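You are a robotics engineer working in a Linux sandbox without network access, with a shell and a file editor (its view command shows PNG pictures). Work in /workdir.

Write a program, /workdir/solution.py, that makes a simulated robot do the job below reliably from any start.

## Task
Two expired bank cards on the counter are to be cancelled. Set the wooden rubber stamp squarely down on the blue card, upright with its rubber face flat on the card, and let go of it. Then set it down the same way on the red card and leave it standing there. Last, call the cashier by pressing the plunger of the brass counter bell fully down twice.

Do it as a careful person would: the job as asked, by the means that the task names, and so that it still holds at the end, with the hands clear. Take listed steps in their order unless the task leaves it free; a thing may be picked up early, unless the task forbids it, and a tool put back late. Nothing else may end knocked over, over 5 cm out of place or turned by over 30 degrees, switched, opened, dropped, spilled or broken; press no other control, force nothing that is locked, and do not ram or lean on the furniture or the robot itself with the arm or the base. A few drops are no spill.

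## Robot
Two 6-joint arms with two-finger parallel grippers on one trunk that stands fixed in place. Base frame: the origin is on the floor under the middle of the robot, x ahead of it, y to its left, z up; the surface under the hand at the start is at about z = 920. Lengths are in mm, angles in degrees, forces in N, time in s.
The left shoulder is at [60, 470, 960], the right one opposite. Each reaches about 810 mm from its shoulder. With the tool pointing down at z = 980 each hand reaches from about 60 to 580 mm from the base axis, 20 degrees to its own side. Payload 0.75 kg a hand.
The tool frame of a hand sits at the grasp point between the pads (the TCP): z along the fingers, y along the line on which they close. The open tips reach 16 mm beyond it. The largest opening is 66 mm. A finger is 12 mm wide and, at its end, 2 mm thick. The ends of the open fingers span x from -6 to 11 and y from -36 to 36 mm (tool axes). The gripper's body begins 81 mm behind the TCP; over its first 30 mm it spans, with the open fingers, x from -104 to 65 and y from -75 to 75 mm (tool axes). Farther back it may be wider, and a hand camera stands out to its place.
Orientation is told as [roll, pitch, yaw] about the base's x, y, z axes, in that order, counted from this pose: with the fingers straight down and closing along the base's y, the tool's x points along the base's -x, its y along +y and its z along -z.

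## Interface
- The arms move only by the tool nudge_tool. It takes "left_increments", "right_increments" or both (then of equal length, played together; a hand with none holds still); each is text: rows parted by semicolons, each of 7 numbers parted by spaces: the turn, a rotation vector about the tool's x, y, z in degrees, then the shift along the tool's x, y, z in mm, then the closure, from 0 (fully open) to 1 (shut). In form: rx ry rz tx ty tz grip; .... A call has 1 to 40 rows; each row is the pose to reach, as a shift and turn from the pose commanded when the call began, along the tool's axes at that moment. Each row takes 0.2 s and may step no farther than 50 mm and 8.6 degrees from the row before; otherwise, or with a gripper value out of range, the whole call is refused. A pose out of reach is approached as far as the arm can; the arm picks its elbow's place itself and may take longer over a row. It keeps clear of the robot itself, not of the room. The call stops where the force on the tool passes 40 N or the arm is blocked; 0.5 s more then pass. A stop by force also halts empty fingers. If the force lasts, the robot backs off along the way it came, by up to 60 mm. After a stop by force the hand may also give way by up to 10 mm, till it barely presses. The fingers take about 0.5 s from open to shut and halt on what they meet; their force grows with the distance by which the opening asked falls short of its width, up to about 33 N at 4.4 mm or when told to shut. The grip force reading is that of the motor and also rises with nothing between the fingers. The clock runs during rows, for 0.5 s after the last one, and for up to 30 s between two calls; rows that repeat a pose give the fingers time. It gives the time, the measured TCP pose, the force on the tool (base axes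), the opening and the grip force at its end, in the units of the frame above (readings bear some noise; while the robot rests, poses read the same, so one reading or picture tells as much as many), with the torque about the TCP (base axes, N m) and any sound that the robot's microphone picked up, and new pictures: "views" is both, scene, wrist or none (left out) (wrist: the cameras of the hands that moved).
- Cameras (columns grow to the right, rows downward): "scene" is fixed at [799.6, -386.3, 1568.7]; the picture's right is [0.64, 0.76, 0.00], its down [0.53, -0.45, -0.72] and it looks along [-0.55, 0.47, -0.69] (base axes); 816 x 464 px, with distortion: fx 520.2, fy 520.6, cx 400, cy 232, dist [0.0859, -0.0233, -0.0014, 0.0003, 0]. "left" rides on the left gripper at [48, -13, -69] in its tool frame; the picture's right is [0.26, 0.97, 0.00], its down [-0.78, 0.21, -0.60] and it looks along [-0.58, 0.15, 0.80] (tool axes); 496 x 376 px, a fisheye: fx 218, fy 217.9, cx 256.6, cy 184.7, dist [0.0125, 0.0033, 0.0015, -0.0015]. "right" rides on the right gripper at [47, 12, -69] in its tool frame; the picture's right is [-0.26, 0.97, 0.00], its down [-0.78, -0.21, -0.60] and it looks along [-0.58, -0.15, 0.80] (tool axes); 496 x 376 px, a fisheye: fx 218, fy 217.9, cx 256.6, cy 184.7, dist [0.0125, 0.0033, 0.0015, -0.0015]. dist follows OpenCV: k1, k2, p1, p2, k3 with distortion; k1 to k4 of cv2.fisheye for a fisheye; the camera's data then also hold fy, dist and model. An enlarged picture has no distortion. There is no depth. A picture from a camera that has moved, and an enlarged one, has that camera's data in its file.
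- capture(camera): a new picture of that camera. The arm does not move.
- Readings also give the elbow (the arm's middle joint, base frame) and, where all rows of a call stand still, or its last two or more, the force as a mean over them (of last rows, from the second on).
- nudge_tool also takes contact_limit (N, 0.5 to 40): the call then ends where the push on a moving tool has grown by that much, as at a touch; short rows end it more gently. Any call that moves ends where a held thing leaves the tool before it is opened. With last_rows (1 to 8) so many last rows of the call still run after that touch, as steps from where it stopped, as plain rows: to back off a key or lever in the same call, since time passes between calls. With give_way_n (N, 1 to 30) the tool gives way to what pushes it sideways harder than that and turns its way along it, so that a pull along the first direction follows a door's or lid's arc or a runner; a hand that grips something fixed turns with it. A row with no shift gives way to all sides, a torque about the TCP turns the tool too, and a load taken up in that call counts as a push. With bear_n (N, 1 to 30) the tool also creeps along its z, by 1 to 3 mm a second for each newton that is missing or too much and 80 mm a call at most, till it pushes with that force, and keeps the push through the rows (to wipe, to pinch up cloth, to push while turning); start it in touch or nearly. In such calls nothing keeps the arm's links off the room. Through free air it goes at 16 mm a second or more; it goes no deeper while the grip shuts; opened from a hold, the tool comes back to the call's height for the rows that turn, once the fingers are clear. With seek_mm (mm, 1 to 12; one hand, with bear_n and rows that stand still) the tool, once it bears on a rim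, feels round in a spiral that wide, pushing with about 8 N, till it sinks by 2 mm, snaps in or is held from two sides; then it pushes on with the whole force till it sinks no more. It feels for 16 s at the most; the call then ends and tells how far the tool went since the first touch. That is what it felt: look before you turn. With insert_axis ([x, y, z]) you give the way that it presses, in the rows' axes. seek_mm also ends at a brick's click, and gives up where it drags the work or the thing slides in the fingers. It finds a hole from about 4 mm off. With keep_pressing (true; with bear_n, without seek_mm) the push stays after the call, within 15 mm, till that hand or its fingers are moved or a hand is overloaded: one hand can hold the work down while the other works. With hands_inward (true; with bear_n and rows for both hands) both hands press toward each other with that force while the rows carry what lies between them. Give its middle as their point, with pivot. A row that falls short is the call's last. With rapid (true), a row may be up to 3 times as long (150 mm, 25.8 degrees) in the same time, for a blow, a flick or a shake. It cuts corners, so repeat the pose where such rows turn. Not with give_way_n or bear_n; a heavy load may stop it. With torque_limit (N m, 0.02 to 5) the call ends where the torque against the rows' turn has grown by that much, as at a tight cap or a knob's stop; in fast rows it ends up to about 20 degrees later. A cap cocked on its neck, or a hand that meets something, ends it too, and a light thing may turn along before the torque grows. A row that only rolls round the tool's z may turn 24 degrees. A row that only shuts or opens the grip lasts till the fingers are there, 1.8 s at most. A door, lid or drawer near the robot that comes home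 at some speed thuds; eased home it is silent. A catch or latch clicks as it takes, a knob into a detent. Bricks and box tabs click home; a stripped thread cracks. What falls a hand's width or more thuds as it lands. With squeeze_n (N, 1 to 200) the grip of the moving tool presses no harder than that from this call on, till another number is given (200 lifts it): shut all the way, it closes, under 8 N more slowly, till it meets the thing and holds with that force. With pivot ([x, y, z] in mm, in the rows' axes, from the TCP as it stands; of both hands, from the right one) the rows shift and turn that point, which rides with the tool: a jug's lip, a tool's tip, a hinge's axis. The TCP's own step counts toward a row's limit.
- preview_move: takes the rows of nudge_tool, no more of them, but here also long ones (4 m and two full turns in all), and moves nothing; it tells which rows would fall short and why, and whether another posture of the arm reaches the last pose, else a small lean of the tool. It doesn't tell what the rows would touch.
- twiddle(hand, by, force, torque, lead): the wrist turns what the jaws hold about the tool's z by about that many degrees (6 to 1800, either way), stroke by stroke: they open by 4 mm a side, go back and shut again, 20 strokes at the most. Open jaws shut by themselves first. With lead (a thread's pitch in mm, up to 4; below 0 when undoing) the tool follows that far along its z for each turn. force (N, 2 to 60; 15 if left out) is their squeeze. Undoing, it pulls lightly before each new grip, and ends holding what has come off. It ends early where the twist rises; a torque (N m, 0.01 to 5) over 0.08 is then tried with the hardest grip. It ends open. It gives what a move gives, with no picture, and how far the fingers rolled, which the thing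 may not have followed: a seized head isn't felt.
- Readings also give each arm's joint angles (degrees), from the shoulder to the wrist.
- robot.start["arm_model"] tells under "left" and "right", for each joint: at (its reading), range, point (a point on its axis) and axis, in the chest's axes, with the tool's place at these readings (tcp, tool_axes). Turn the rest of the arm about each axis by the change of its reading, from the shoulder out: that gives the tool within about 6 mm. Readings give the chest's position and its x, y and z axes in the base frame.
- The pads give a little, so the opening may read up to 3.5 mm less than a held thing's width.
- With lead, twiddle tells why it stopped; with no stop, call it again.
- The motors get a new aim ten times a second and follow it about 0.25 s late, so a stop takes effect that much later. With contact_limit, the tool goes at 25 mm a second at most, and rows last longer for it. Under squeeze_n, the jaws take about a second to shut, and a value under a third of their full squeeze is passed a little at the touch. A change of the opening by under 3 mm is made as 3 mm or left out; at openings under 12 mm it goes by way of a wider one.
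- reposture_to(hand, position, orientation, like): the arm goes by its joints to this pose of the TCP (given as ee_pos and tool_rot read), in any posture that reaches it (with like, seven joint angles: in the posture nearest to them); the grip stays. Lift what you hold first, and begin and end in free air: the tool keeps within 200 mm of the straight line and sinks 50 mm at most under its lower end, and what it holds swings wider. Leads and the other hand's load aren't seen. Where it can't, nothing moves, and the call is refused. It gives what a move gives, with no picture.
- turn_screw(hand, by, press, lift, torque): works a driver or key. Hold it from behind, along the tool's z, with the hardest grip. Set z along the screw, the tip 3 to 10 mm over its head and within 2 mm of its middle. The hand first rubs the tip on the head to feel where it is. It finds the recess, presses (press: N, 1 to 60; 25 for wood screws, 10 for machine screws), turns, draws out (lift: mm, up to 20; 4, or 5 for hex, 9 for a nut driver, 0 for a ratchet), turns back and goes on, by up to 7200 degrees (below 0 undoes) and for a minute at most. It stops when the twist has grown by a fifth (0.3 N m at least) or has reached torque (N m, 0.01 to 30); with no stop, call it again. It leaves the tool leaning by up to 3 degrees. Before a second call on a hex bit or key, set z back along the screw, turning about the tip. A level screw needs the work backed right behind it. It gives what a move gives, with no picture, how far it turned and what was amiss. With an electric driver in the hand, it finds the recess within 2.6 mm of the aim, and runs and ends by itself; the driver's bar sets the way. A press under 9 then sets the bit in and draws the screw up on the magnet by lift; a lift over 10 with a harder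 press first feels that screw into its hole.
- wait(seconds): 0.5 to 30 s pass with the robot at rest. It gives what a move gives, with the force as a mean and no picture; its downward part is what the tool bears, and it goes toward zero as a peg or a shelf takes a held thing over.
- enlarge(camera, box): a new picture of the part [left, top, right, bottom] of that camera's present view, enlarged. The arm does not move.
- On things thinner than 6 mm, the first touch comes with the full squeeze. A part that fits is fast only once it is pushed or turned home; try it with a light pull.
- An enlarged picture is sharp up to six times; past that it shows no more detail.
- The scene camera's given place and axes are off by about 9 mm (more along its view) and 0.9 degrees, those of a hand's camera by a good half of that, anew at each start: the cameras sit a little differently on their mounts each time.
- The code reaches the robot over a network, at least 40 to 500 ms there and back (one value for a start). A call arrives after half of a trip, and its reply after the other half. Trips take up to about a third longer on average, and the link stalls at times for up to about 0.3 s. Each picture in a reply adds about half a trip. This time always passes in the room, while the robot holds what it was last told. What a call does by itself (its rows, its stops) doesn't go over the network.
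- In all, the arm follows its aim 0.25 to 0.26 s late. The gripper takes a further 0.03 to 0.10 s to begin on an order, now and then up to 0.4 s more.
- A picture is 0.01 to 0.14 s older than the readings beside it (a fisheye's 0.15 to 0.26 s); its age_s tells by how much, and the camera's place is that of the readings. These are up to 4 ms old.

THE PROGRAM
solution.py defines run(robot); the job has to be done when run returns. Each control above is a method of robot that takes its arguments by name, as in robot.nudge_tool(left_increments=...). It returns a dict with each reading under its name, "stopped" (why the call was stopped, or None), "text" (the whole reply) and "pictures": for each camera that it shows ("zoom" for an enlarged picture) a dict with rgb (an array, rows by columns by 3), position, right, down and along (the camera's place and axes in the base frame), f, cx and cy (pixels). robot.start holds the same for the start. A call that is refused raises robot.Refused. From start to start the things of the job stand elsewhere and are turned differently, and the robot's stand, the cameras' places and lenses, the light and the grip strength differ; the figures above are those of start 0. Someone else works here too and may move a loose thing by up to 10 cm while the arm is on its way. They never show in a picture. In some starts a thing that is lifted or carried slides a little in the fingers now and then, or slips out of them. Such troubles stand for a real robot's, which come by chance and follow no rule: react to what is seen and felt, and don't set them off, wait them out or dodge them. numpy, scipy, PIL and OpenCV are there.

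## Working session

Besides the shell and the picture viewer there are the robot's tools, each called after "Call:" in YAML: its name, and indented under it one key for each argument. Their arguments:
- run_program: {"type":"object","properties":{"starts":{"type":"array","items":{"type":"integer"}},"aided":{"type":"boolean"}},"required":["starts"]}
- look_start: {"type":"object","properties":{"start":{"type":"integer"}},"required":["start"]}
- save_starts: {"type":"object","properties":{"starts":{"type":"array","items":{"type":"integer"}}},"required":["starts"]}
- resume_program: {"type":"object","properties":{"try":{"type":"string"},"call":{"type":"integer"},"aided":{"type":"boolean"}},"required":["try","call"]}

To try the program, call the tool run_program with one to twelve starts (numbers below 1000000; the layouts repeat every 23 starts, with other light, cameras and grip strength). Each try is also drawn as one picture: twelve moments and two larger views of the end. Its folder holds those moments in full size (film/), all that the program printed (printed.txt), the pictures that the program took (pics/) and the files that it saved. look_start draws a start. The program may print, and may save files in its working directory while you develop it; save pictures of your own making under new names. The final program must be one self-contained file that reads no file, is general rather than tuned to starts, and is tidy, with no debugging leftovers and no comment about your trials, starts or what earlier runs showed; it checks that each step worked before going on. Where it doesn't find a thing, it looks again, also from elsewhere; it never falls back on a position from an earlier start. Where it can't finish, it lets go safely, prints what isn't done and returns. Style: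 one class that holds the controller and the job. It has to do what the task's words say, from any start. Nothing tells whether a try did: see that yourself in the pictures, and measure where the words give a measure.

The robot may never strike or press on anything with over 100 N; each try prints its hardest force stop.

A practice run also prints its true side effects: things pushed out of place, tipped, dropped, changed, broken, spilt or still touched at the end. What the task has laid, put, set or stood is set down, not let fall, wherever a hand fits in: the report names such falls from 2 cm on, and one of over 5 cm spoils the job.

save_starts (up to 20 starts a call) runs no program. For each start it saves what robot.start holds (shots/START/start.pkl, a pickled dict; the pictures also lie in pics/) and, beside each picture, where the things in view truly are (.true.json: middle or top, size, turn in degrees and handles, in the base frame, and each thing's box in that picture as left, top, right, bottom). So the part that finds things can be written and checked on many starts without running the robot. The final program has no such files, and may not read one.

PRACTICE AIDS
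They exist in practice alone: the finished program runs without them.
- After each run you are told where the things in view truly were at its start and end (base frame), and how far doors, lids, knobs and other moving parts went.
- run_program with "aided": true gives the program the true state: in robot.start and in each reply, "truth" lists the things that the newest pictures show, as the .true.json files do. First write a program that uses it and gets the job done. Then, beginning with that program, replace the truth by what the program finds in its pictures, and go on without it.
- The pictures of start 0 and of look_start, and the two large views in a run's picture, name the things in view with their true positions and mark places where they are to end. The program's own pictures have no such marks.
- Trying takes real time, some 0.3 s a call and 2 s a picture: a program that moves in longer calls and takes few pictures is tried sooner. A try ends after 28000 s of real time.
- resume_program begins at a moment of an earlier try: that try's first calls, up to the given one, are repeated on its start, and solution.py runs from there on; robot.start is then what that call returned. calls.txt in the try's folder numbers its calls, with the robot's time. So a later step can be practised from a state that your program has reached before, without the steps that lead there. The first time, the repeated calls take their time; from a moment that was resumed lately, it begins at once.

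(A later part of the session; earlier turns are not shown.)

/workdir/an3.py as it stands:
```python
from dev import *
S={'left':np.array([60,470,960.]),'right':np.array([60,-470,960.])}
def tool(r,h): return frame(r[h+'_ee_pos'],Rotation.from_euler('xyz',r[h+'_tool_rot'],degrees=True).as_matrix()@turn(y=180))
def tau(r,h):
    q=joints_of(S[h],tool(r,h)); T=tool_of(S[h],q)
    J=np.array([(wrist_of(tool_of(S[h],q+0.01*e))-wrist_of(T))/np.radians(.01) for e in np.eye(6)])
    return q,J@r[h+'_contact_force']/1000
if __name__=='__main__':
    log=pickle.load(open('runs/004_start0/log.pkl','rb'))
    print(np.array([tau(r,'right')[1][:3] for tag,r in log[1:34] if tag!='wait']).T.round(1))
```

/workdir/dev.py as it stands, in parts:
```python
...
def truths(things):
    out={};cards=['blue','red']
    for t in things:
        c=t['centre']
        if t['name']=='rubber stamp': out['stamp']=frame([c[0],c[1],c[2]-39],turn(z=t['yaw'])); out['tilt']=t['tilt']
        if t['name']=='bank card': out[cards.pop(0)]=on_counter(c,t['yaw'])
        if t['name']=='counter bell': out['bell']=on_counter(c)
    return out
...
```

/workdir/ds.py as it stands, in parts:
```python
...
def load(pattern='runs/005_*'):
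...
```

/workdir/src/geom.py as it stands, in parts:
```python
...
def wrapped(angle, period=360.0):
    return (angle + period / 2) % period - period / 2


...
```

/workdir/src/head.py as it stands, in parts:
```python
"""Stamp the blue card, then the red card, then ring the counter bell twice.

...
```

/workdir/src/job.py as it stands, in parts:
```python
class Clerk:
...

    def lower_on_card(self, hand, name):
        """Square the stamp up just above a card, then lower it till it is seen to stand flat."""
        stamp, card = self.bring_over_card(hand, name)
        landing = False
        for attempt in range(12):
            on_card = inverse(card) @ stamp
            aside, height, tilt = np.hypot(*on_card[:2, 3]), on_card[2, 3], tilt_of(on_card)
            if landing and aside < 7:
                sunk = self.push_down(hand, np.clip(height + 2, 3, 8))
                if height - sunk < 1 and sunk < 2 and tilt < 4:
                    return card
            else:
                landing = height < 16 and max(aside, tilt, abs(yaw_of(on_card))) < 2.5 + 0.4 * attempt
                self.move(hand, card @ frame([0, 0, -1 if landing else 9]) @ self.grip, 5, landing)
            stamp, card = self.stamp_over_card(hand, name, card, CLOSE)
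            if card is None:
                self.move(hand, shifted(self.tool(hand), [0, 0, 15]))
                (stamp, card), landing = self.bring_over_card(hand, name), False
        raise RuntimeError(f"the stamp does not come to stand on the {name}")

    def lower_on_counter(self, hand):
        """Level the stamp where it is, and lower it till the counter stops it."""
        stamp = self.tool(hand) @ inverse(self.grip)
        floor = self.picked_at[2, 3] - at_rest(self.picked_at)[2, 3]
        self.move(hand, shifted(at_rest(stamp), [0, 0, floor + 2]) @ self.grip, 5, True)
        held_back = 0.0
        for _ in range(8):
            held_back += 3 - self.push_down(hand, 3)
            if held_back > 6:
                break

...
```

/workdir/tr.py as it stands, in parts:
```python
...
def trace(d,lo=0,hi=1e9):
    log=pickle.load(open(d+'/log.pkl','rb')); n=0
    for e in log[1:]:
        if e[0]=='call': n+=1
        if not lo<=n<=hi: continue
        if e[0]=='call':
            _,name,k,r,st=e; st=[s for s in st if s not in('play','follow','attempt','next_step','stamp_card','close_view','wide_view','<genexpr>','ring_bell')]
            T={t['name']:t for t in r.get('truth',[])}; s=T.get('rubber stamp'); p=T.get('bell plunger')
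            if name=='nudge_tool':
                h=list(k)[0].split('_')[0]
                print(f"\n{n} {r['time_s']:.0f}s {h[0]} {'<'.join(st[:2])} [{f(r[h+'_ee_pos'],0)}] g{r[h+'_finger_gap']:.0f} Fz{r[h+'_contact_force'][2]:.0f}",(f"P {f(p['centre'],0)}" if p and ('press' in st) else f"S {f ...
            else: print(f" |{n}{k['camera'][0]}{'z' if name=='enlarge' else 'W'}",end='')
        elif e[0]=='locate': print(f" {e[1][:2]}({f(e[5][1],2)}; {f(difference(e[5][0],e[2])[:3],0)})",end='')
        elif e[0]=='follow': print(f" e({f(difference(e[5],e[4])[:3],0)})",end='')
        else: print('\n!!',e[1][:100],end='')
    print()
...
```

View /workdir/runs/006_start19/film.png

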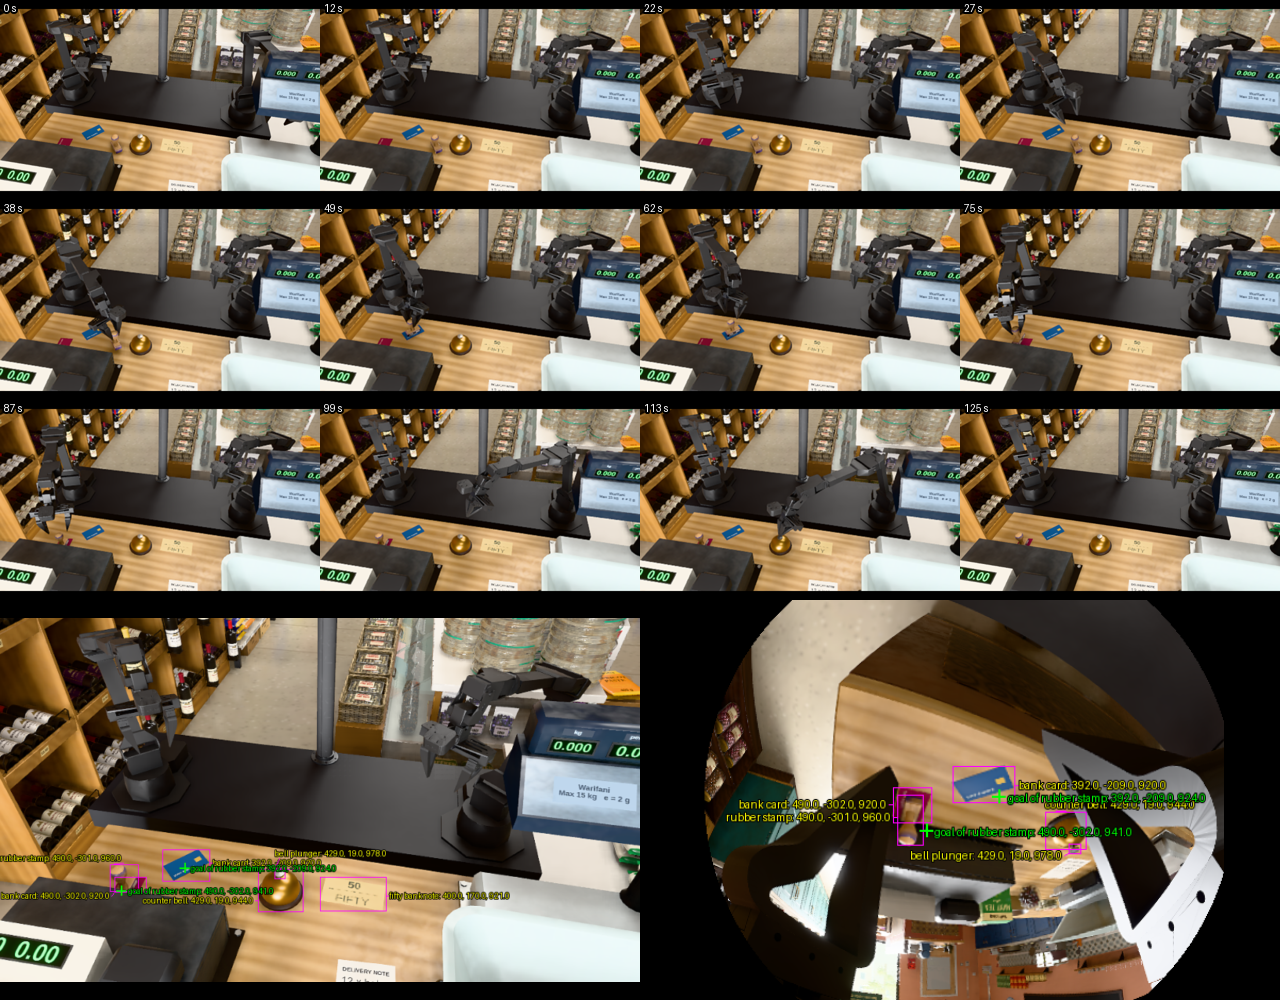

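```bash
cd /workdir && cat > sm.py <<'E'
from tr import *
for d in sorted(sum((glob.glob(f'runs/{a}_*') for a in sys.argv[1:]),[]),key=lambda d:(d[:8],int(d.split('start')[1]))):
    log=pickle.load(open(d+'/log.pkl','rb')); C=[e for e in log if e[0]=='call']; N=[e for e in C if e[1]=='nudge_tool']
    T={};moved=[];rel=[];tilt=0;cards=[];low=[];hands=''
    for i,e in enumerate([('call','',{},log[0][1],[])]+C):
        for t in e[3].get('truth',[]):
            n=t['name']
            if n=='bank card': n='card'+str(min(range(2),key=lambda k:np.linalg.norm(np.subtract(T['card%d'%k]['centre'],t['centre'])) if 'card%d'%k in T else 60))
            elif n not in('rubber stamp','counter bell','bell plunger'): continue
            if n in T and n!='bell plunger' and np.linalg.norm(np.subtract(T[n]['centre'],t['centre']))>5 and not(n=='rubber stamp' and {'carry','pick_up','lower_on_card','lower_on_counter'}&set(e[4]) and 'line_up' not in e[4]): moved.append((i,n[-5:],round(np.linalg.norm(np.subtract(T[n]['centre'],t['centre'])))))
            T[n]=t
        s=T.get('rubber stamp')
        if s: tilt=max(tilt,s['tilt'])
        if 'let_go' in e[4] and s:
            c=min((T[k] for k in T if k[:4]=='card'),key=lambda c:np.linalg.norm(np.subtract(c['centre'],s['centre'])))
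            rel.append(f"{list(e[2])[0][0]}{np.linalg.norm(np.subtract(c['centre'],s['centre'])[:2]):.0f}/{wrapped(c['yaw']-s['yaw'],180):.0f}°")
        if 'press' in e[4]: low.append(str(round(978-T['bell plunger']['centre'][2]) if 'bell plunger' in T else '')+('c' if e[3].get('heard') else ''))
    L=[e for e in log if e[0]=='locate']; bad=sum(e[5][1].sum()<1.25 for e in L)
    print(d.split('start')[1],f"{N[-1][3]['time_s']:.0f}s",len(C),' '.join(rel),'tilt',tilt,'bell',','.join(low),'look',sum('survey' in e[4] and 'park' not in e[4] for e in N),'weak',bad,moved or '',[e[1][:60] for e in log if e[0]=='setback'] or '')
E
python3 sm.py 006
```

```text
0 129s 80 r1/-1° r3/1° tilt 3 bell 7c,7,0,6c,7,0 look 1 weak 0  
19 124s 87 r1/0° r1/0° tilt 3 bell 7c,7,0,7c,7,0 look 1 weak 1  
```

Call:
run_program:
  starts: [47,48,49,50,51,52,53,54,55,56,57,58]
  aided: true

```text
start 47: the program ran to its end; ended at 124 s after 80 calls; force stops 0; side effects: none; picture: runs/007_start47/film.png
truly, at the start (base frame, mm): rubber stamp middle [334.0, 31.0, 959.0], turned -95.0 degrees; bank card middle [475.0, 39.0, 920.0], turned -59.0 degrees; bank card middle [370.0, -104.0, 920.0], turned 35.0 degrees; bell plunger middle [426.0, 170.0, 978.0], slid to -0.0 (shut 0.0, open 7.0); counter bell middle [426.0, 170.0, 944.0], turned 90.0 degrees; fifty banknote middle [400.0, 320.0, 921.0], its own corners [[433.0, 255.0, 920.0], [433.0, 385.0, 920.0], [367.0, 385.0, 920.0], [367.0, 255.0, 921.0]], 100% lying open; delivery note middle [630.0, 370.0, 920.0], its own corners [[707.0, 323.0, 920.0], [700.0, 428.0, 920.0], [553.0, 417.0, 920.0], [560.0, 312.0, 920.0]], 100% lying open
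truly, at the end (base frame, mm): rubber stamp middle [369.0, -106.0, 960.0], turned 35.0 degrees; bank card middle [475.0, 39.0, 920.0], turned -59.0 degrees; bank card middle [370.0, -104.0, 920.0], turned 35.0 degrees; bell plunger middle [426.0, 170.0, 978.0], slid to -0.0 (shut 0.0, open 7.0); fifty banknote middle [400.0, 320.0, 921.0], its own corners [[433.0, 255.0, 920.0], [433.0, 385.0, 920.0], [367.0, 385.0, 920.0], [367.0, 255.0, 921.0]], 100% lying open; counter bell middle [426.0, 170.0, 944.0], turned 90.0 degrees
truly, parts that move: bell plunger slides from 0 (shut) to 7 (open) mm: -0 at the start, -0 to 7 on the way, -0 at the end; cash drawer slides from 0 (shut) to 170 (open) mm: 1 at the start, 1 to 1 on the way, 1 at the end; till void key slides from 0 (shut) to 4 (open) mm: -0 at the start, -0 to -0 on the way, -0 at the end; till cash key slides from 0 (shut) to 4 (open) mm: -0 at the start, -0 to -0 on the way, -0 at the end; till clear key slides from 0 (shut) to 4 (open) mm: -0 at the start, -0 to -0 on the way, -0 at the end; till no sale key slides from 0 (shut) to 4 (open) mm: -0 at the start, -0 to -0 on the way, -0 at the end; till 9 key slides from 0 (shut) to 4 (open) mm: -0 at the start, -0 to -0 on the way, -0 at the end; till item key slides from 0 (shut) to 4 (open) mm: -0 at the start, -0 to -0 on the way, -0 at the end

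start 48: the program ran to its end; ended at 148 s after 83 calls; force stops 0; side effects: none; picture: runs/007_start48/film.png
truly, at the start (base frame, mm): rubber stamp middle [379.0, 105.0, 959.0], turned 137.0 degrees; bank card middle [357.0, -11.0, 920.0], turned 80.0 degrees; bank card middle [366.0, -228.0, 920.0], turned -53.0 degrees; bell plunger middle [512.0, 120.0, 978.0], slid to -0.0 (shut 0.0, open 7.0); fifty banknote middle [400.0, 270.0, 921.0], its own corners [[433.0, 205.0, 920.0], [433.0, 335.0, 920.0], [367.0, 335.0, 920.0], [367.0, 205.0, 921.0]], 100% lying open; counter bell middle [512.0, 120.0, 944.0], turned 90.0 degrees
truly, at the end (base frame, mm): rubber stamp middle [368.0, -228.0, 960.0], turned 127.0 degrees; bank card middle [357.0, -11.0, 920.0], turned 80.0 degrees; bank card middle [366.0, -228.0, 920.0], turned -53.0 degrees; bell plunger middle [513.0, 119.0, 978.0], slid to -0.0 (shut 0.0, open 7.0); fifty banknote middle [400.0, 270.0, 921.0], its own corners [[433.0, 205.0, 920.0], [433.0, 335.0, 920.0], [367.0, 335.0, 920.0], [367.0, 205.0, 921.0]], 100% lying open; counter bell middle [513.0, 119.0, 944.0], turned 90.0 degrees
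truly, parts that move: bell plunger slides from 0 (shut) to 7 (open) mm: -0 at the start, -0 to 7 on the way, -0 at the end; till clear key slides from 0 (shut) to 4 (open) mm: -0 at the start, -0 to -0 on the way, -0 at the end; till void key slides from 0 (shut) to 4 (open) mm: -0 at the start, -0 to -0 on the way, -0 at the end; till 7 key slides from 0 (shut) to 4 (open) mm: -0 at the start, -0 to -0 on the way, -0 at the end; till no sale key slides from 0 (shut) to 4 (open) mm: -0 at the start, -0 to -0 on the way, -0 at the end; till cash key slides from 0 (shut) to 4 (open) mm: -0 at the start, -0 to -0 on the way, -0 at the end

start 49: the program ran to its end; ended at 141 s after 85 calls; force stops 0; side effects: none; picture: runs/007_start49/film.png
truly, at the start (base frame, mm): rubber stamp middle [332.0, 40.0, 959.0], turned -109.0 degrees; bank card middle [429.0, -13.0, 920.0], turned 73.0 degrees; bank card middle [500.0, -130.0, 920.0], turned -98.0 degrees; bell plunger middle [453.0, 120.0, 978.0], slid to -0.0 (shut 0.0, open 7.0); counter bell middle [453.0, 120.0, 944.0], turned 90.0 degrees; fifty banknote middle [400.0, 270.0, 921.0], its own corners [[433.0, 205.0, 920.0], [433.0, 335.0, 920.0], [367.0, 335.0, 920.0], [367.0, 205.0, 921.0]], 100% lying open
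truly, at the end (base frame, mm): rubber stamp middle [502.0, -129.0, 960.0], turned -99.0 degrees; bank card middle [429.0, -13.0, 920.0], turned 73.0 degrees; bank card middle [500.0, -130.0, 920.0], turned -98.0 degrees; bell plunger middle [453.0, 120.0, 978.0], slid to -0.0 (shut 0.0, open 7.0); fifty banknote middle [400.0, 270.0, 921.0], its own corners [[433.0, 205.0, 920.0], [433.0, 335.0, 920.0], [367.0, 335.0, 920.0], [367.0, 205.0, 921.0]], 100% lying open; counter bell middle [453.0, 120.0, 944.0], turned 90.0 degrees
truly, parts that move: bell plunger slides from 0 (shut) to 7 (open) mm: -0 at the start, -0 to 7 on the way, -0 at the end; till void key slides from 0 (shut) to 4 (open) mm: -0 at the start, -0 to -0 on the way, -0 at the end; till cash key slides from 0 (shut) to 4 (open) mm: -0 at the start, -0 to -0 on the way, -0 at the end

start 50: the program ran to its end; ended at 129 s after 81 calls; force stops 0; side effects: none; picture: runs/007_start50/film.png
truly, at the start (base frame, mm): rubber stamp middle [338.0, -99.0, 959.0], turned -15.0 degrees; bank card middle [435.0, -178.0, 920.0], turned 29.0 degrees; bank card middle [348.0, -346.0, 920.0], turned -65.0 degrees; bell plunger middle [454.0, 20.0, 978.0], slid to -0.0 (shut 0.0, open 7.0); fifty banknote middle [400.0, 170.0, 921.0], its own corners [[433.0, 105.0, 920.0], [433.0, 235.0, 920.0], [367.0, 235.0, 920.0], [367.0, 105.0, 921.0]], 100% lying open; counter bell middle [454.0, 20.0, 944.0], turned 90.0 degrees
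truly, at the end (base frame, mm): rubber stamp middle [352.0, -346.0, 960.0], turned -64.0 degrees; bank card middle [435.0, -178.0, 920.0], turned 29.0 degrees; bank card middle [348.0, -346.0, 920.0], turned -65.0 degrees; bell plunger middle [458.0, 18.0, 978.0], slid to -0.0 (shut 0.0, open 7.0); fifty banknote middle [400.0, 170.0, 921.0], its own corners [[433.0, 105.0, 920.0], [433.0, 235.0, 920.0], [367.0, 235.0, 920.0], [367.0, 105.0, 921.0]], 100% lying open; counter bell middle [458.0, 18.0, 944.0], turned 90.0 degrees
truly, parts that move: bell plunger slides from 0 (shut) to 7 (open) mm: -0 at the start, -0 to 7 on the way, -0 at the end; cash drawer slides from 0 (shut) to 170 (open) mm: 1 at the start, 1 to 1 on the way, 1 at the end; till void key slides from 0 (shut) to 4 (open) mm: -0 at the start, -0 to -0 on the way, -0 at the end; till clear key slides from 0 (shut) to 4 (open) mm: -0 at the start, -0 to -0 on the way, -0 at the end; till cash key slides from 0 (shut) to 4 (open) mm: -0 at the start, -0 to -0 on the way, -0 at the end; till 9 key slides from 0 (shut) to 4 (open) mm: -0 at the start, -0 to -0 on the way, -0 at the end; till no sale key slides from 0 (shut) to 4 (open) mm: -0 at the start, -0 to -0 on the way, -0 at the end; till 8 key slides from 0 (shut) to 4 (open) mm: -0 at the start, -0 to -0 on the way, -0 at the end

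start 51: the program ran to its end; ended at 147 s after 81 calls; force stops 0; side effects: none; picture: runs/007_start51/film.png
truly, at the start (base frame, mm): rubber stamp middle [329.0, 21.0, 959.0], turned -88.0 degrees; bank card middle [436.0, -84.0, 920.0], turned -169.0 degrees; bank card middle [403.0, -181.0, 920.0], turned 45.0 degrees; bell plunger middle [419.0, 120.0, 978.0], slid to -0.0 (shut 0.0, open 7.0); counter bell middle [419.0, 120.0, 944.0], turned 90.0 degrees; fifty banknote middle [400.0, 270.0, 921.0], its own corners [[433.0, 205.0, 920.0], [433.0, 335.0, 920.0], [367.0, 335.0, 920.0], [367.0, 205.0, 921.0]], 100% lying open
truly, at the end (base frame, mm): rubber stamp middle [404.0, -181.0, 960.0], turned -135.0 degrees; bank card middle [436.0, -84.0, 920.0], turned -169.0 degrees; bank card middle [403.0, -181.0, 920.0], turned 45.0 degrees; bell plunger middle [420.0, 119.0, 978.0], slid to -0.0 (shut 0.0, open 7.0); fifty banknote middle [400.0, 270.0, 921.0], its own corners [[433.0, 205.0, 920.0], [433.0, 335.0, 920.0], [367.0, 335.0, 920.0], [367.0, 205.0, 921.0]], 100% lying open; counter bell middle [420.0, 119.0, 944.0], turned 90.0 degrees
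truly, parts that move: bell plunger slides from 0 (shut) to 7 (open) mm: -0 at the start, -0 to 7 on the way, -0 at the end; cash drawer slides from 0 (shut) to 170 (open) mm: 1 at the start, 1 to 1 on the way, 1 at the end; till void key slides from 0 (shut) to 4 (open) mm: -0 at the start, -0 to -0 on the way, -0 at the end; till clear key slides from 0 (shut) to 4 (open) mm: -0 at the start, -0 to -0 on the way, -0 at the end; till cash key slides from 0 (shut) to 4 (open) mm: -0 at the start, -0 to -0 on the way, -0 at the end; till 9 key slides from 0 (shut) to 4 (open) mm: -0 at the start, -0 to -0 on the way, -0 at the end; till no sale key slides from 0 (shut) to 4 (open) mm: -0 at the start, -0 to -0 on the way, -0 at the end; till 8 key slides from 0 (shut) to 4 (open) mm: -0 at the start, -0 to -0 on the way, -0 at the end

start 52: the program ran to its end; ended at 348 s after 259 calls; force stops 0; side effects: none; picture: runs/007_start52/film.png
truly, at the start (base frame, mm): rubber stamp middle [369.0, -23.0, 959.0], turned -126.0 degrees; bank card middle [477.0, -47.0, 920.0], turned 21.0 degrees; bank card middle [410.0, -118.0, 920.0], turned 177.0 degrees; bell plunger middle [525.0, 74.0, 978.0], slid to -0.0 (shut 0.0, open 7.0); fifty banknote middle [400.0, 220.0, 921.0], its own corners [[433.0, 155.0, 920.0], [433.0, 285.0, 920.0], [367.0, 285.0, 920.0], [367.0, 155.0, 921.0]], 100% lying open; counter bell middle [525.0, 74.0, 944.0], turned 90.0 degrees
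truly, at the end (base frame, mm): rubber stamp middle [411.0, -117.0, 960.0], turned 177.0 degrees; bank card middle [477.0, -47.0, 920.0], turned 21.0 degrees; bank card middle [410.0, -118.0, 920.0], turned 177.0 degrees; bell plunger middle [526.0, 73.0, 978.0], slid to -0.0 (shut 0.0, open 7.0); fifty banknote middle [400.0, 220.0, 921.0], its own corners [[433.0, 155.0, 920.0], [433.0, 285.0, 920.0], [367.0, 285.0, 920.0], [367.0, 155.0, 921.0]], 100% lying open; counter bell middle [526.0, 73.0, 944.0], turned 90.0 degrees
truly, parts that move: bell plunger slides from 0 (shut) to 7 (open) mm: -0 at the start, -0 to 7 on the way, -0 at the end; till cash key slides from 0 (shut) to 4 (open) mm: -0 at the start, -0 to -0 on the way, -0 at the end
Setback: the blue card is not where it was seen
Setback: the blue card is not where it was seen
Setback: the blue card is not where it was seen
Setback: the blue card is not where it was seen

start 53: the program ran to its end; ended at 135 s after 77 calls; force stops 0; side effects: none; picture: runs/007_start53/film.png
truly, at the start (base frame, mm): rubber stamp middle [315.0, 100.0, 959.0], turned 90.0 degrees; bank card middle [474.0, -80.0, 920.0], turned -53.0 degrees; bank card middle [427.0, -187.0, 920.0], turned 25.0 degrees; bell plunger middle [415.0, 170.0, 978.0], slid to -0.0 (shut 0.0, open 7.0); counter bell middle [415.0, 170.0, 944.0], turned 90.0 degrees; fifty banknote middle [400.0, 320.0, 921.0], its own corners [[433.0, 255.0, 920.0], [433.0, 385.0, 920.0], [367.0, 385.0, 920.0], [367.0, 255.0, 921.0]], 100% lying open
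truly, at the end (base frame, mm): rubber stamp middle [427.0, -186.0, 960.0], turned -156.0 degrees; bank card middle [474.0, -80.0, 920.0], turned -53.0 degrees; bank card middle [427.0, -187.0, 920.0], turned 24.0 degrees; bell plunger middle [415.0, 170.0, 978.0], slid to -0.0 (shut 0.0, open 7.0); fifty banknote middle [400.0, 320.0, 921.0], its own corners [[433.0, 255.0, 920.0], [433.0, 385.0, 920.0], [367.0, 385.0, 920.0], [367.0, 255.0, 921.0]], 100% lying open; counter bell middle [415.0, 170.0, 944.0], turned 90.0 degrees
truly, parts that move: bell plunger slides from 0 (shut) to 7 (open) mm: -0 at the start, -0 to 7 on the way, -0 at the end; cash drawer slides from 0 (shut) to 170 (open) mm: 1 at the start, 1 to 1 on the way, 1 at the end; till void key slides from 0 (shut) to 4 (open) mm: -0 at the start, -0 to -0 on the way, -0 at the end; till cash key slides from 0 (shut) to 4 (open) mm: -0 at the start, -0 to -0 on the way, -0 at the end; till no sale key slides from 0 (shut) to 4 (open) mm: -0 at the start, -0 to -0 on the way, -0 at the end

start 54: the program ran to its end; ended at 121 s after 82 calls; force stops 0; side effects: none; picture: runs/007_start54/film.png
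truly, at the start (base frame, mm): rubber stamp middle [370.0, 150.0, 959.0], turned 90.0 degrees; bank card middle [470.0, 16.0, 920.0], turned -48.0 degrees; bank card middle [385.0, -163.0, 920.0], turned -178.0 degrees; bell plunger middle [470.0, 220.0, 978.0], slid to -0.0 (shut 0.0, open 7.0); counter bell middle [470.0, 220.0, 944.0], turned 90.0 degrees; fifty banknote middle [450.0, 370.0, 921.0], its own corners [[483.0, 305.0, 920.0], [483.0, 435.0, 920.0], [417.0, 435.0, 920.0], [417.0, 305.0, 921.0]], 100% lying open
truly, at the end (base frame, mm): rubber stamp middle [386.0, -163.0, 960.0], turned -178.0 degrees; bank card middle [470.0, 16.0, 920.0], turned -48.0 degrees; bank card middle [385.0, -163.0, 920.0], turned -178.0 degrees; bell plunger middle [471.0, 220.0, 978.0], slid to -0.0 (shut 0.0, open 7.0); fifty banknote middle [450.0, 370.0, 921.0], its own corners [[483.0, 305.0, 920.0], [483.0, 435.0, 920.0], [417.0, 435.0, 920.0], [417.0, 305.0, 921.0]], 100% lying open; counter bell middle [471.0, 220.0, 944.0], turned 90.0 degrees
truly, parts that move: bell plunger slides from 0 (shut) to 7 (open) mm: -0 at the start, -0 to 7 on the way, -0 at the end; cash drawer slides from 0 (shut) to 170 (open) mm: 1 at the start, 1 to 1 on the way, 1 at the end; till void key slides from 0 (shut) to 4 (open) mm: -0 at the start, -0 to -0 on the way, -0 at the end; till clear key slides from 0 (shut) to 4 (open) mm: -0 at the start, -0 to -0 on the way, -0 at the end; till cash key slides from 0 (shut) to 4 (open) mm: -0 at the start, -0 to -0 on the way, -0 at the end; till 9 key slides from 0 (shut) to 4 (open) mm: -0 at the start, -0 to -0 on the way, -0 at the end; till no sale key slides from 0 (shut) to 4 (open) mm: -0 at the start, -0 to -0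 on the way, -0 at the end; till 8 key slides from 0 (shut) to 4 (open) mm: -0 at the start, -0 to -0 on the way, -0 at the end

start 55: the program ran to its end; ended at 146 s after 82 calls; force stops 0; side effects: none; picture: runs/007_start55/film.png
truly, at the start (base frame, mm): rubber stamp middle [388.0, 146.0, 959.0], turned -165.0 degrees; bank card middle [453.0, -63.0, 920.0], turned 35.0 degrees; bank card middle [326.0, -141.0, 920.0], turned -77.0 degrees; bell plunger middle [507.0, 170.0, 978.0], slid to -0.0 (shut 0.0, open 7.0); fifty banknote middle [400.0, 320.0, 921.0], its own corners [[433.0, 255.0, 920.0], [433.0, 385.0, 920.0], [367.0, 385.0, 920.0], [367.0, 255.0, 921.0]], 100% lying open; counter bell middle [507.0, 170.0, 944.0], turned 90.0 degrees
truly, at the end (base frame, mm): rubber stamp middle [327.0, -140.0, 960.0], turned -77.0 degrees; bank card middle [453.0, -63.0, 920.0], turned 35.0 degrees; bank card middle [326.0, -141.0, 920.0], turned -76.0 degrees; bell plunger middle [509.0, 169.0, 978.0], slid to -0.0 (shut 0.0, open 7.0); fifty banknote middle [400.0, 320.0, 921.0], its own corners [[433.0, 255.0, 920.0], [433.0, 385.0, 920.0], [367.0, 385.0, 920.0], [367.0, 255.0, 921.0]], 100% lying open; counter bell middle [509.0, 169.0, 944.0], turned 90.0 degrees
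truly, parts that move: bell plunger slides from 0 (shut) to 7 (open) mm: -0 at the start, -0 to 7 on the way, -0 at the end; till void key slides from 0 (shut) to 4 (open) mm: -0 at the start, -0 to -0 on the way, -0 at the end; till clear key slides from 0 (shut) to 4 (open) mm: -0 at the start, -0 to -0 on the way, -0 at the end; till 9 key slides from 0 (shut) to 4 (open) mm: -0 at the start, -0 to -0 on the way, -0 at the end; till 8 key slides from 0 (shut) to 4 (open) mm: -0 at the start, -0 to -0 on the way, -0 at the end; till cash key slides from 0 (shut) to 4 (open) mm: -0 at the start, -0 to -0 on the way, -0 at the end; till no sale key slides from 0 (shut) to 4 (open) mm: -0 at the start, -0 to -0 on the way, -0 at the end; till item key slides from 0 (shut) to 4 (open) mm: -0 at the start, -0 to -0 on the way, -0 at the end

start 56: the program ran to its end; ended at 123 s after 81 calls; force stops 0; side effects: none; picture: runs/007_start56/film.png
truly, at the start (base frame, mm): rubber stamp middle [348.0, -5.0, 959.0], turned 4.0 degrees; bank card middle [344.0, -91.0, 920.0], turned 30.0 degrees; bank card middle [375.0, -206.0, 920.0], turned 50.0 degrees; bell plunger middle [508.0, 20.0, 978.0], slid to -0.0 (shut 0.0, open 7.0); fifty banknote middle [400.0, 170.0, 921.0], its own corners [[433.0, 105.0, 920.0], [433.0, 235.0, 920.0], [367.0, 235.0, 920.0], [367.0, 105.0, 921.0]], 100% lying open; counter bell middle [508.0, 20.0, 944.0], turned 90.0 degrees; delivery note middle [630.0, 220.0, 920.0], its own corners [[707.0, 173.0, 920.0], [700.0, 278.0, 920.0], [553.0, 267.0, 920.0], [560.0, 162.0, 920.0]], 100% lying open
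truly, at the end (base frame, mm): rubber stamp middle [376.0, -206.0, 960.0], turned 50.0 degrees; bank card middle [344.0, -91.0, 920.0], turned 29.0 degrees; bank card middle [375.0, -206.0, 920.0], turned 50.0 degrees; bell plunger middle [509.0, 19.0, 978.0], slid to -0.0 (shut 0.0, open 7.0); fifty banknote middle [400.0, 170.0, 921.0], its own corners [[433.0, 105.0, 920.0], [433.0, 235.0, 920.0], [367.0, 235.0, 920.0], [367.0, 105.0, 921.0]], 100% lying open
truly, parts that move: bell plunger slides from 0 (shut) to 7 (open) mm: -0 at the start, -0 to 7 on the way, -0 at the end; cash drawer slides from 0 (shut) to 170 (open) mm: 1 at the start, 1 to 1 on the way, 1 at the end; till cash key slides from 0 (shut) to 4 (open) mm: -0 at the start, -0 to -0 on the way, -0 at the end; till 7 key slides from 0 (shut) to 4 (open) mm: -0 at the start, -0 to -0 on the way, -0 at the end

start 57: the program ran to its end; ended at 134 s after 79 calls; force stops 0; side effects: none; picture: runs/007_start57/film.png
truly, at the start (base frame, mm): rubber stamp middle [440.0, 59.0, 959.0], turned -88.0 degrees; bank card middle [462.0, -116.0, 920.0], turned -35.0 degrees; bank card middle [499.0, -314.0, 920.0], turned 155.0 degrees; bell plunger middle [529.0, 70.0, 978.0], slid to -0.0 (shut 0.0, open 7.0); counter bell middle [529.0, 70.0, 944.0], turned 90.0 degrees; fifty banknote middle [500.0, 220.0, 921.0], its own corners [[533.0, 155.0, 920.0], [533.0, 285.0, 920.0], [467.0, 285.0, 920.0], [467.0, 155.0, 921.0]], 100% lying open
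truly, at the end (base frame, mm): rubber stamp middle [499.0, -312.0, 960.0], turned -25.0 degrees; bank card middle [462.0, -116.0, 920.0], turned -35.0 degrees; bank card middle [499.0, -314.0, 920.0], turned 155.0 degrees; bell plunger middle [530.0, 69.0, 978.0], slid to -0.0 (shut 0.0, open 7.0); fifty banknote middle [500.0, 220.0, 921.0], its own corners [[533.0, 155.0, 920.0], [533.0, 285.0, 920.0], [467.0, 285.0, 920.0], [467.0, 155.0, 921.0]], 100% lying open; counter bell middle [530.0, 69.0, 944.0], turned 90.0 degrees
truly, parts that move: bell plunger slides from 0 (shut) to 7 (open) mm: -0 at the start, -0 to 7 on the way, -0 at the end

start 58: the program ran to its end; ended at 176 s after 123 calls; force stops 0; side effects: none; picture: runs/007_start58/film.png
truly, at the start (base frame, mm): rubber stamp middle [352.0, 59.0, 959.0], turned -120.0 degrees; bank card middle [475.0, -74.0, 920.0], turned 133.0 degrees; bank card middle [415.0, -283.0, 920.0], turned -50.0 degrees; bell plunger middle [443.0, 70.0, 978.0], slid to -0.0 (shut 0.0, open 7.0); fifty banknote middle [400.0, 220.0, 921.0], its own corners [[433.0, 155.0, 920.0], [433.0, 285.0, 920.0], [367.0, 285.0, 920.0], [367.0, 155.0, 921.0]], 100% lying open; counter bell middle [443.0, 70.0, 944.0], turned 90.0 degrees; delivery note middle [630.0, 270.0, 920.0], its own corners [[707.0, 223.0, 920.0], [700.0, 328.0, 920.0], [552.0, 317.0, 920.0], [560.0, 213.0, 920.0]], 100% lying open
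truly, at the end (base frame, mm): rubber stamp middle [416.0, -284.0, 960.0], turned 130.0 degrees; bank card middle [475.0, -74.0, 920.0], turned 133.0 degrees; bank card middle [415.0, -283.0, 920.0], turned -50.0 degrees; bell plunger middle [452.0, 71.0, 978.0], slid to -0.0 (shut 0.0, open 7.0); fifty banknote middle [400.0, 220.0, 921.0], its own corners [[433.0, 155.0, 920.0], [433.0, 285.0, 920.0], [367.0, 285.0, 920.0], [367.0, 155.0, 921.0]], 100% lying open; counter bell middle [452.0, 71.0, 944.0], turned 94.0 degrees
truly, parts that move: bell plunger slides from 0 (shut) to 7 (open) mm: -0 at the start, -0 to 7 on the way, -0 at the end; till void key slides from 0 (shut) to 4 (open) mm: -0 at the start, -0 to -0 on the way, -0 at the end; till clear key slides from 0 (shut) to 4 (open) mm: -0 at the start, -0 to -0 on the way, -0 at the end; till 9 key slides from 0 (shut) to 4 (open) mm: -0 at the start, -0 to -0 on the way, -0 at the end; cash drawer slides from 0 (shut) to 170 (open) mm: 1 at the start, 1 to 1 on the way, 1 at the end; till 8 key slides from 0 (shut) to 4 (open) mm: -0 at the start, -0 to -0 on the way, -0 at the end; till 7 key slides from 0 (shut) to 4 (open) mm: -0 at the start, -0 to -0 on the way, -0 at the end; till cash key slides from 0 (shut) to 4 (open) mm: -0 at the start, -0 to -0 on the way, -0 at the end
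Setback: the stamp is not where it was seen
```

```bash
cd /workdir && ls && wc -l src/* && python3 sm.py 007
```

```text
__pycache__
an1.py
an2.py
an3.py
an4.py
an5.py
an6.py
an7.py
base.py
build.sh
cal.py
calb.py
calf.py
dev.py
ds.py
lag.pkl
mont.py
pics
runs
shots
sm.py
solution.py
src
start0
t1.py
t2.py
t3.py
t4.py
t5.py
t6.py
t7.py
tab.py
tr.py
v
   88 src/data.py
   31 src/devtail.py
   79 src/geom.py
   54 src/head.py
  538 src/job.py
   81 src/kin.py
  307 src/vis.py
 1178 total
47 124s 80 l1/0° r2/0° tilt 4 bell 6c,7,0,7c,7,0 look 0 weak 0  
48 148s 83 l2/0° r2/0° tilt 4 bell 7c,7,0,7c,7,0 look 0 weak 1  
49 141s 85 r1/1° r2/1° tilt 4 bell 7c,7,0,4c,5,0 look 1 weak 2  
50 129s 81 r2/1° r4/-1° tilt 3 bell 7c,7,0,7c,7,0 look 0 weak 0  
51 146s 81 r1/0° r1/0° tilt 4 bell 7c,7,0,6c,7,0 look 0 weak 0  
52 348s 259 r105/-57° r105/-58° r104/-57° r106/-58° r1/0° r1/0° tilt 2 bell 7c,7,0,7c,7,0 look 1 weak 31  ['the blue card is not where it was seen', 'the blue card is not where it was seen', 'the blue card is not where it was seen', 'the blue card is not where it was seen']
53 135s 77 r2/1° r1/0° tilt 1 bell 7c,7,0,7c,7,0 look 0 weak 0  
54 120s 82 l2/-1° r1/0° tilt 5 bell 6c,7,0,7c,7,0 look 0 weak 0  
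55 146s 82 l1/-2° r1/1° tilt 4 bell 7c,7,0,7c,7,0 look 0 weak 0  
56 123s 81 r2/0° r1/0° tilt 4 bell 7c,7,0,7c,7,0 look 0 weak 0  
57 134s 79 r1/1° r2/0° tilt 1 bell 6c,7,0,7c,7,0 look 0 weak 0  
58 176s 123 r2/-1° r1/0° tilt 6 bell 7c,7,0,7c,7,0 look 2 weak 27 [(66, ' bell', 8)] ['the stamp is not where it was seen']
```

```bash
cd /workdir && cat src/head.py src/geom.py src/kin.py
```

```text
"""Stamp the blue card, then the red card, then ring the counter bell twice.

Things are found by fitting their outlines to the edges in a picture. The scene
camera gives the layout. The working hand's camera, calibrated on the fingers,
then measures each thing against them, so that the arm's own errors cancel.
Poses are 4 x 4 matrices; lengths are in mm and angles in degrees.
"""
import itertools

import cv2
import numpy as np
from scipy.spatial import cKDTree
from scipy.spatial.transform import Rotation

COUNTER_Z = 920.0
WORK_AREA = np.array([[250.0, -460.0], [640.0, 330.0]])

# The things. Each has its origin in the middle of its underside, and z up.
KIND = {"stamp": "stamp", "blue card": "card", "red card": "card", "bell": "bell"}
OTHER_CARD = {"blue card": "red card", "red card": "blue card"}
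CARD_HALF = np.array([43.0, 27.2])
BLOCK_HALF = np.array([31.0, 15.1, 7.0])
BLOCK_Z, BLOCK_ROUNDING = 10.0, 2.9
KNOB_RADIUS, KNOB_Z = 15.85, 62.5
CAP_RADIUS, CAP_Z = 13.1, 71.5
NECK = np.array([[8.7, 17.0], [6.8, 35.8], [15.05, 57.0]])  # radius, z
FACE_POINTS = np.array([(x, y, 0) for x in (-31, -10, 10, 31) for y in (-15, 15)], float)
BELL_RINGS = np.array([[47.6, 5.3], [41.85, 15.7]])  # radius, z
DOME_RADIUS, DOME_Z = 41.9, 11.6
PLUNGER_RADIUS, PLUNGER_TOP, PLUNGER_TRAVEL = 10.8, 64.2, 7.0

# The robot. Points of the hand are in the tool's frame, with the fingers open.
SIDE = {"left": 1, "right": -1}
UPPER_ARM, FOREARM, WRIST_TO_TCP = 305.8, 300.0, 199.7
REACH = 580.0
FULL_GAP = 66.0
FINGER_CORNERS = np.array([(9.5, 32.9, 16), (0.1, 32.9, 16), (-24.5, 39.7, -52), (3.7, 34.6, -1.1),
                           (-15.6, 40, -55.4), (11.6, 38.6, -41), (16, 40, -55.4), (9.5, 35.6, 16),
                           (19.5, 56.1, -32.3)])
FINGER_EDGES = ((0, 1), (1, 2), (3, 4), (3, 5), (4, 6), (7, 8))
SHUT_TIP = np.array([7.5, 0.0, 16.0])
HAND_POINTS = np.array(
    [(x, side * y, z) for side in (-1, 1) for z, y, xs in (
        (16, 35, (0, 10)), (0, 42, (-6, 13)), (-16, 49, (-12, 16)), (-32, 56, (-18, 20)),
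        (-52, 64, (-25, 32))) for x in xs]
    + [(x, y, -81) for x in (-30, 15, 65) for y in (-75, -38, 0, 38, 75)]
    + [(x, y, z) for x, z in ((58, -60), (-65, -81), (-104, -81), (-130, -105)) for y in (-25, 0, 25)],
    float)

# The way of working.
CARRY_HEIGHT = 22.0
HOVER = 95.0
ROUGH = np.array([10.0, 10, 8, 3, 3, 4])  # how far a pose may be off: three shifts, three turns
CLOSE = np.array([4.0, 4, 4, 2, 2, 2])

# ---------------------------------------------------------------- geometry

def unit(v):
    return v / np.maximum(np.linalg.norm(v, axis=-1, keepdims=True), 1e-9)


def frame(position=(0, 0, 0), rotation=np.eye(3)):
    pose = np.eye(4)
    pose[:3, :3], pose[:3, 3] = rotation, position
    return pose


def turn(x=0.0, y=0.0, z=0.0):
    """The rotation matrix of a rotation vector."""
    return cv2.Rodrigues(np.radians([x, y, z]))[0]


def turn_of(rotation):
    return Rotation.from_matrix(rotation).as_rotvec(degrees=True)


def apply(pose, points):
    return np.asarray(points) @ pose[:3, :3].T + pose[:3, 3]


def inverse(pose):
    return np.linalg.inv(pose)


def shifted(pose, shift):
    return frame(shift) @ pose


def difference(pose, other):
    """The shift and the turn, in base axes, that lead from other to pose."""
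    return np.r_[pose[:3, 3] - other[:3, 3], turn_of(pose[:3, :3] @ other[:3, :3].T)]


def changed(pose, change):
    return frame(pose[:3, 3] + change[:3], turn(*change[3:]) @ pose[:3, :3])


def yaw_of(pose):
    return np.degrees(np.arctan2(pose[1, 0], pose[0, 0]))


def tilt_of(pose):
    return np.degrees(np.arccos(np.clip(pose[2, 2], -1, 1)))


def wrapped(angle, period=360.0):
    return (angle + period / 2) % period - period / 2


def on_counter(xy, yaw=0.0):
    return frame([xy[0], xy[1], COUNTER_Z], turn(z=yaw))


def lying(xy, heading):
    """The stamp on its side, with the knob toward the heading."""
    return on_counter(xy, heading) @ frame([0, 0, BLOCK_HALF[1]], np.eye(3)[[2, 0, 1]])


def at_rest(pose):
    """The pose on the counter that comes nearest to a measured one."""
    if tilt_of(pose) < 45:
        return on_counter(pose[:2, 3], yaw_of(pose))
    return lying(pose[:2, 3], np.degrees(np.arctan2(pose[1, 2], pose[0, 2])))


def both_ways(pose):
    return [pose, pose @ frame(rotation=turn(z=180))]


def distance(pose, other):
    """How far two poses are apart, seen from above."""
    return np.linalg.norm(pose[:2, 3] - other[:2, 3])


# ---------------------------------------------------------------- the arms

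def tool_rotation(heading, lean):
    """Fingers down, then leaned so that they point toward the heading."""
    return turn(z=heading) @ turn(y=180 - lean)


def tool_on(height, heading, lean, point):
    """The tool's pose, in a thing's frame, that puts a point of the hand on the thing's axis."""
    return frame([0, 0, height], tool_rotation(heading, lean)) @ frame(np.negative(point))


def backed(tool, way):
    return tool @ frame([0, 0, -way])


def wrist_of(tool):
    return tool[:3, 3] - WRIST_TO_TCP * tool[:3, 2]


def joints_of(shoulder, tool):
    """Waist, rise of the upper arm, bend of the elbow, and the wrist's roll, pitch and spin."""
    wrist = wrist_of(tool) - shoulder
    span = np.clip(np.linalg.norm(wrist), 50, UPPER_ARM + FOREARM - 4)
    at_shoulder, at_wrist = (np.arccos((near ** 2 + span ** 2 - far ** 2) / (2 * near * span))
                             for near, far in ((UPPER_ARM, FOREARM), (FOREARM, UPPER_ARM)))
    waist, rise, bend = np.degrees([np.arctan2(wrist[1], wrist[0]),
                                    np.arcsin(unit(wrist)[2]) + at_shoulder, at_shoulder + at_wrist])
    m = (turn(z=waist) @ turn(y=bend - rise)).T @ tool[:3, :3] @ turn(y=-90)
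    return np.r_[waist, rise, bend, np.degrees([np.arctan2(m[1, 0], -m[2, 0]), np.arccos(np.clip(m[0, 0], -1, 1)),
                                                np.arctan2(m[0, 1], m[0, 2])])]


def tool_of(shoulder, joints):
    waist, rise, bend, roll, pitch, spin = joints
    upper = turn(z=waist) @ turn(y=-rise)
    fore = upper @ turn(y=bend)
    wrist = frame(shoulder + UPPER_ARM * upper[:, 0] + FOREARM * fore[:, 0],
                  fore @ turn(x=roll) @ turn(y=pitch) @ turn(x=spin) @ turn(y=90))
    return backed(wrist, -WRIST_TO_TCP)


def strain(shoulder, tool, slack=0.0):
    """How awkward a tool pose is for the arm; infinite where it is not to be used."""
    span = np.linalg.norm(wrist_of(tool) - shoulder)
    if not 250 < span < REACH + 15 * slack:
        return np.inf
    roll, pitch, spin = joints_of(shoulder, tool)[3:]
    if max(abs(roll) - 80, 25 - pitch, pitch - 115, abs(spin) - 150) > 10 * slack:
        return np.inf
    return (max(span - 520, 0) / 25) ** 2 + (roll / 30) ** 2 + (spin / 80) ** 2 + (max(45 - pitch, 0) / 15) ** 2


def within_reach(shoulder, tool, slack=0.0):
    """The pose, drawn in toward the shoulder as far as the arm needs."""
    wrist = wrist_of(tool) - shoulder
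    excess = np.hypot(*wrist[:2]) - np.sqrt((REACH + 5 + 10 * slack) ** 2 - wrist[2] ** 2)
    return shifted(tool, np.r_[-unit(wrist[:2]) * max(excess, 0), 0])


def usual_lag(joints, ways):
    """By how much the soft joints trail their aim: by weight, and by friction the way they last went."""
    load = np.cos(np.radians(joints[1]))
    sag = np.array([0, 0.23 + 1.05 * load, 0.3, 0, -0.8, 0])
    return sag + ways * np.array([0.12, 0.92 + 0.43 * load, 0.45, 0.18, 0.27, 0.15])


def eased(rows):
    """Shares of a way that takes so many rows at full speed, slow at both ends."""
    count = int(np.pi / 2 * rows) + 1
    return (1 - np.cos(np.pi * np.arange(1, count + 1) / count)) / 2


def in_rows(poses):
    """The poses after the first, with more put in where a step is too long for a row."""
    for start, end in zip(poses, poses[1:]):
        change = difference(end, start)
        count = int(max(np.linalg.norm(change[:3]) / 45, np.linalg.norm(change[3:]) / 8)) + 1
        yield from (changed(start, change * (i + 1) / count) for i in range(count))
```

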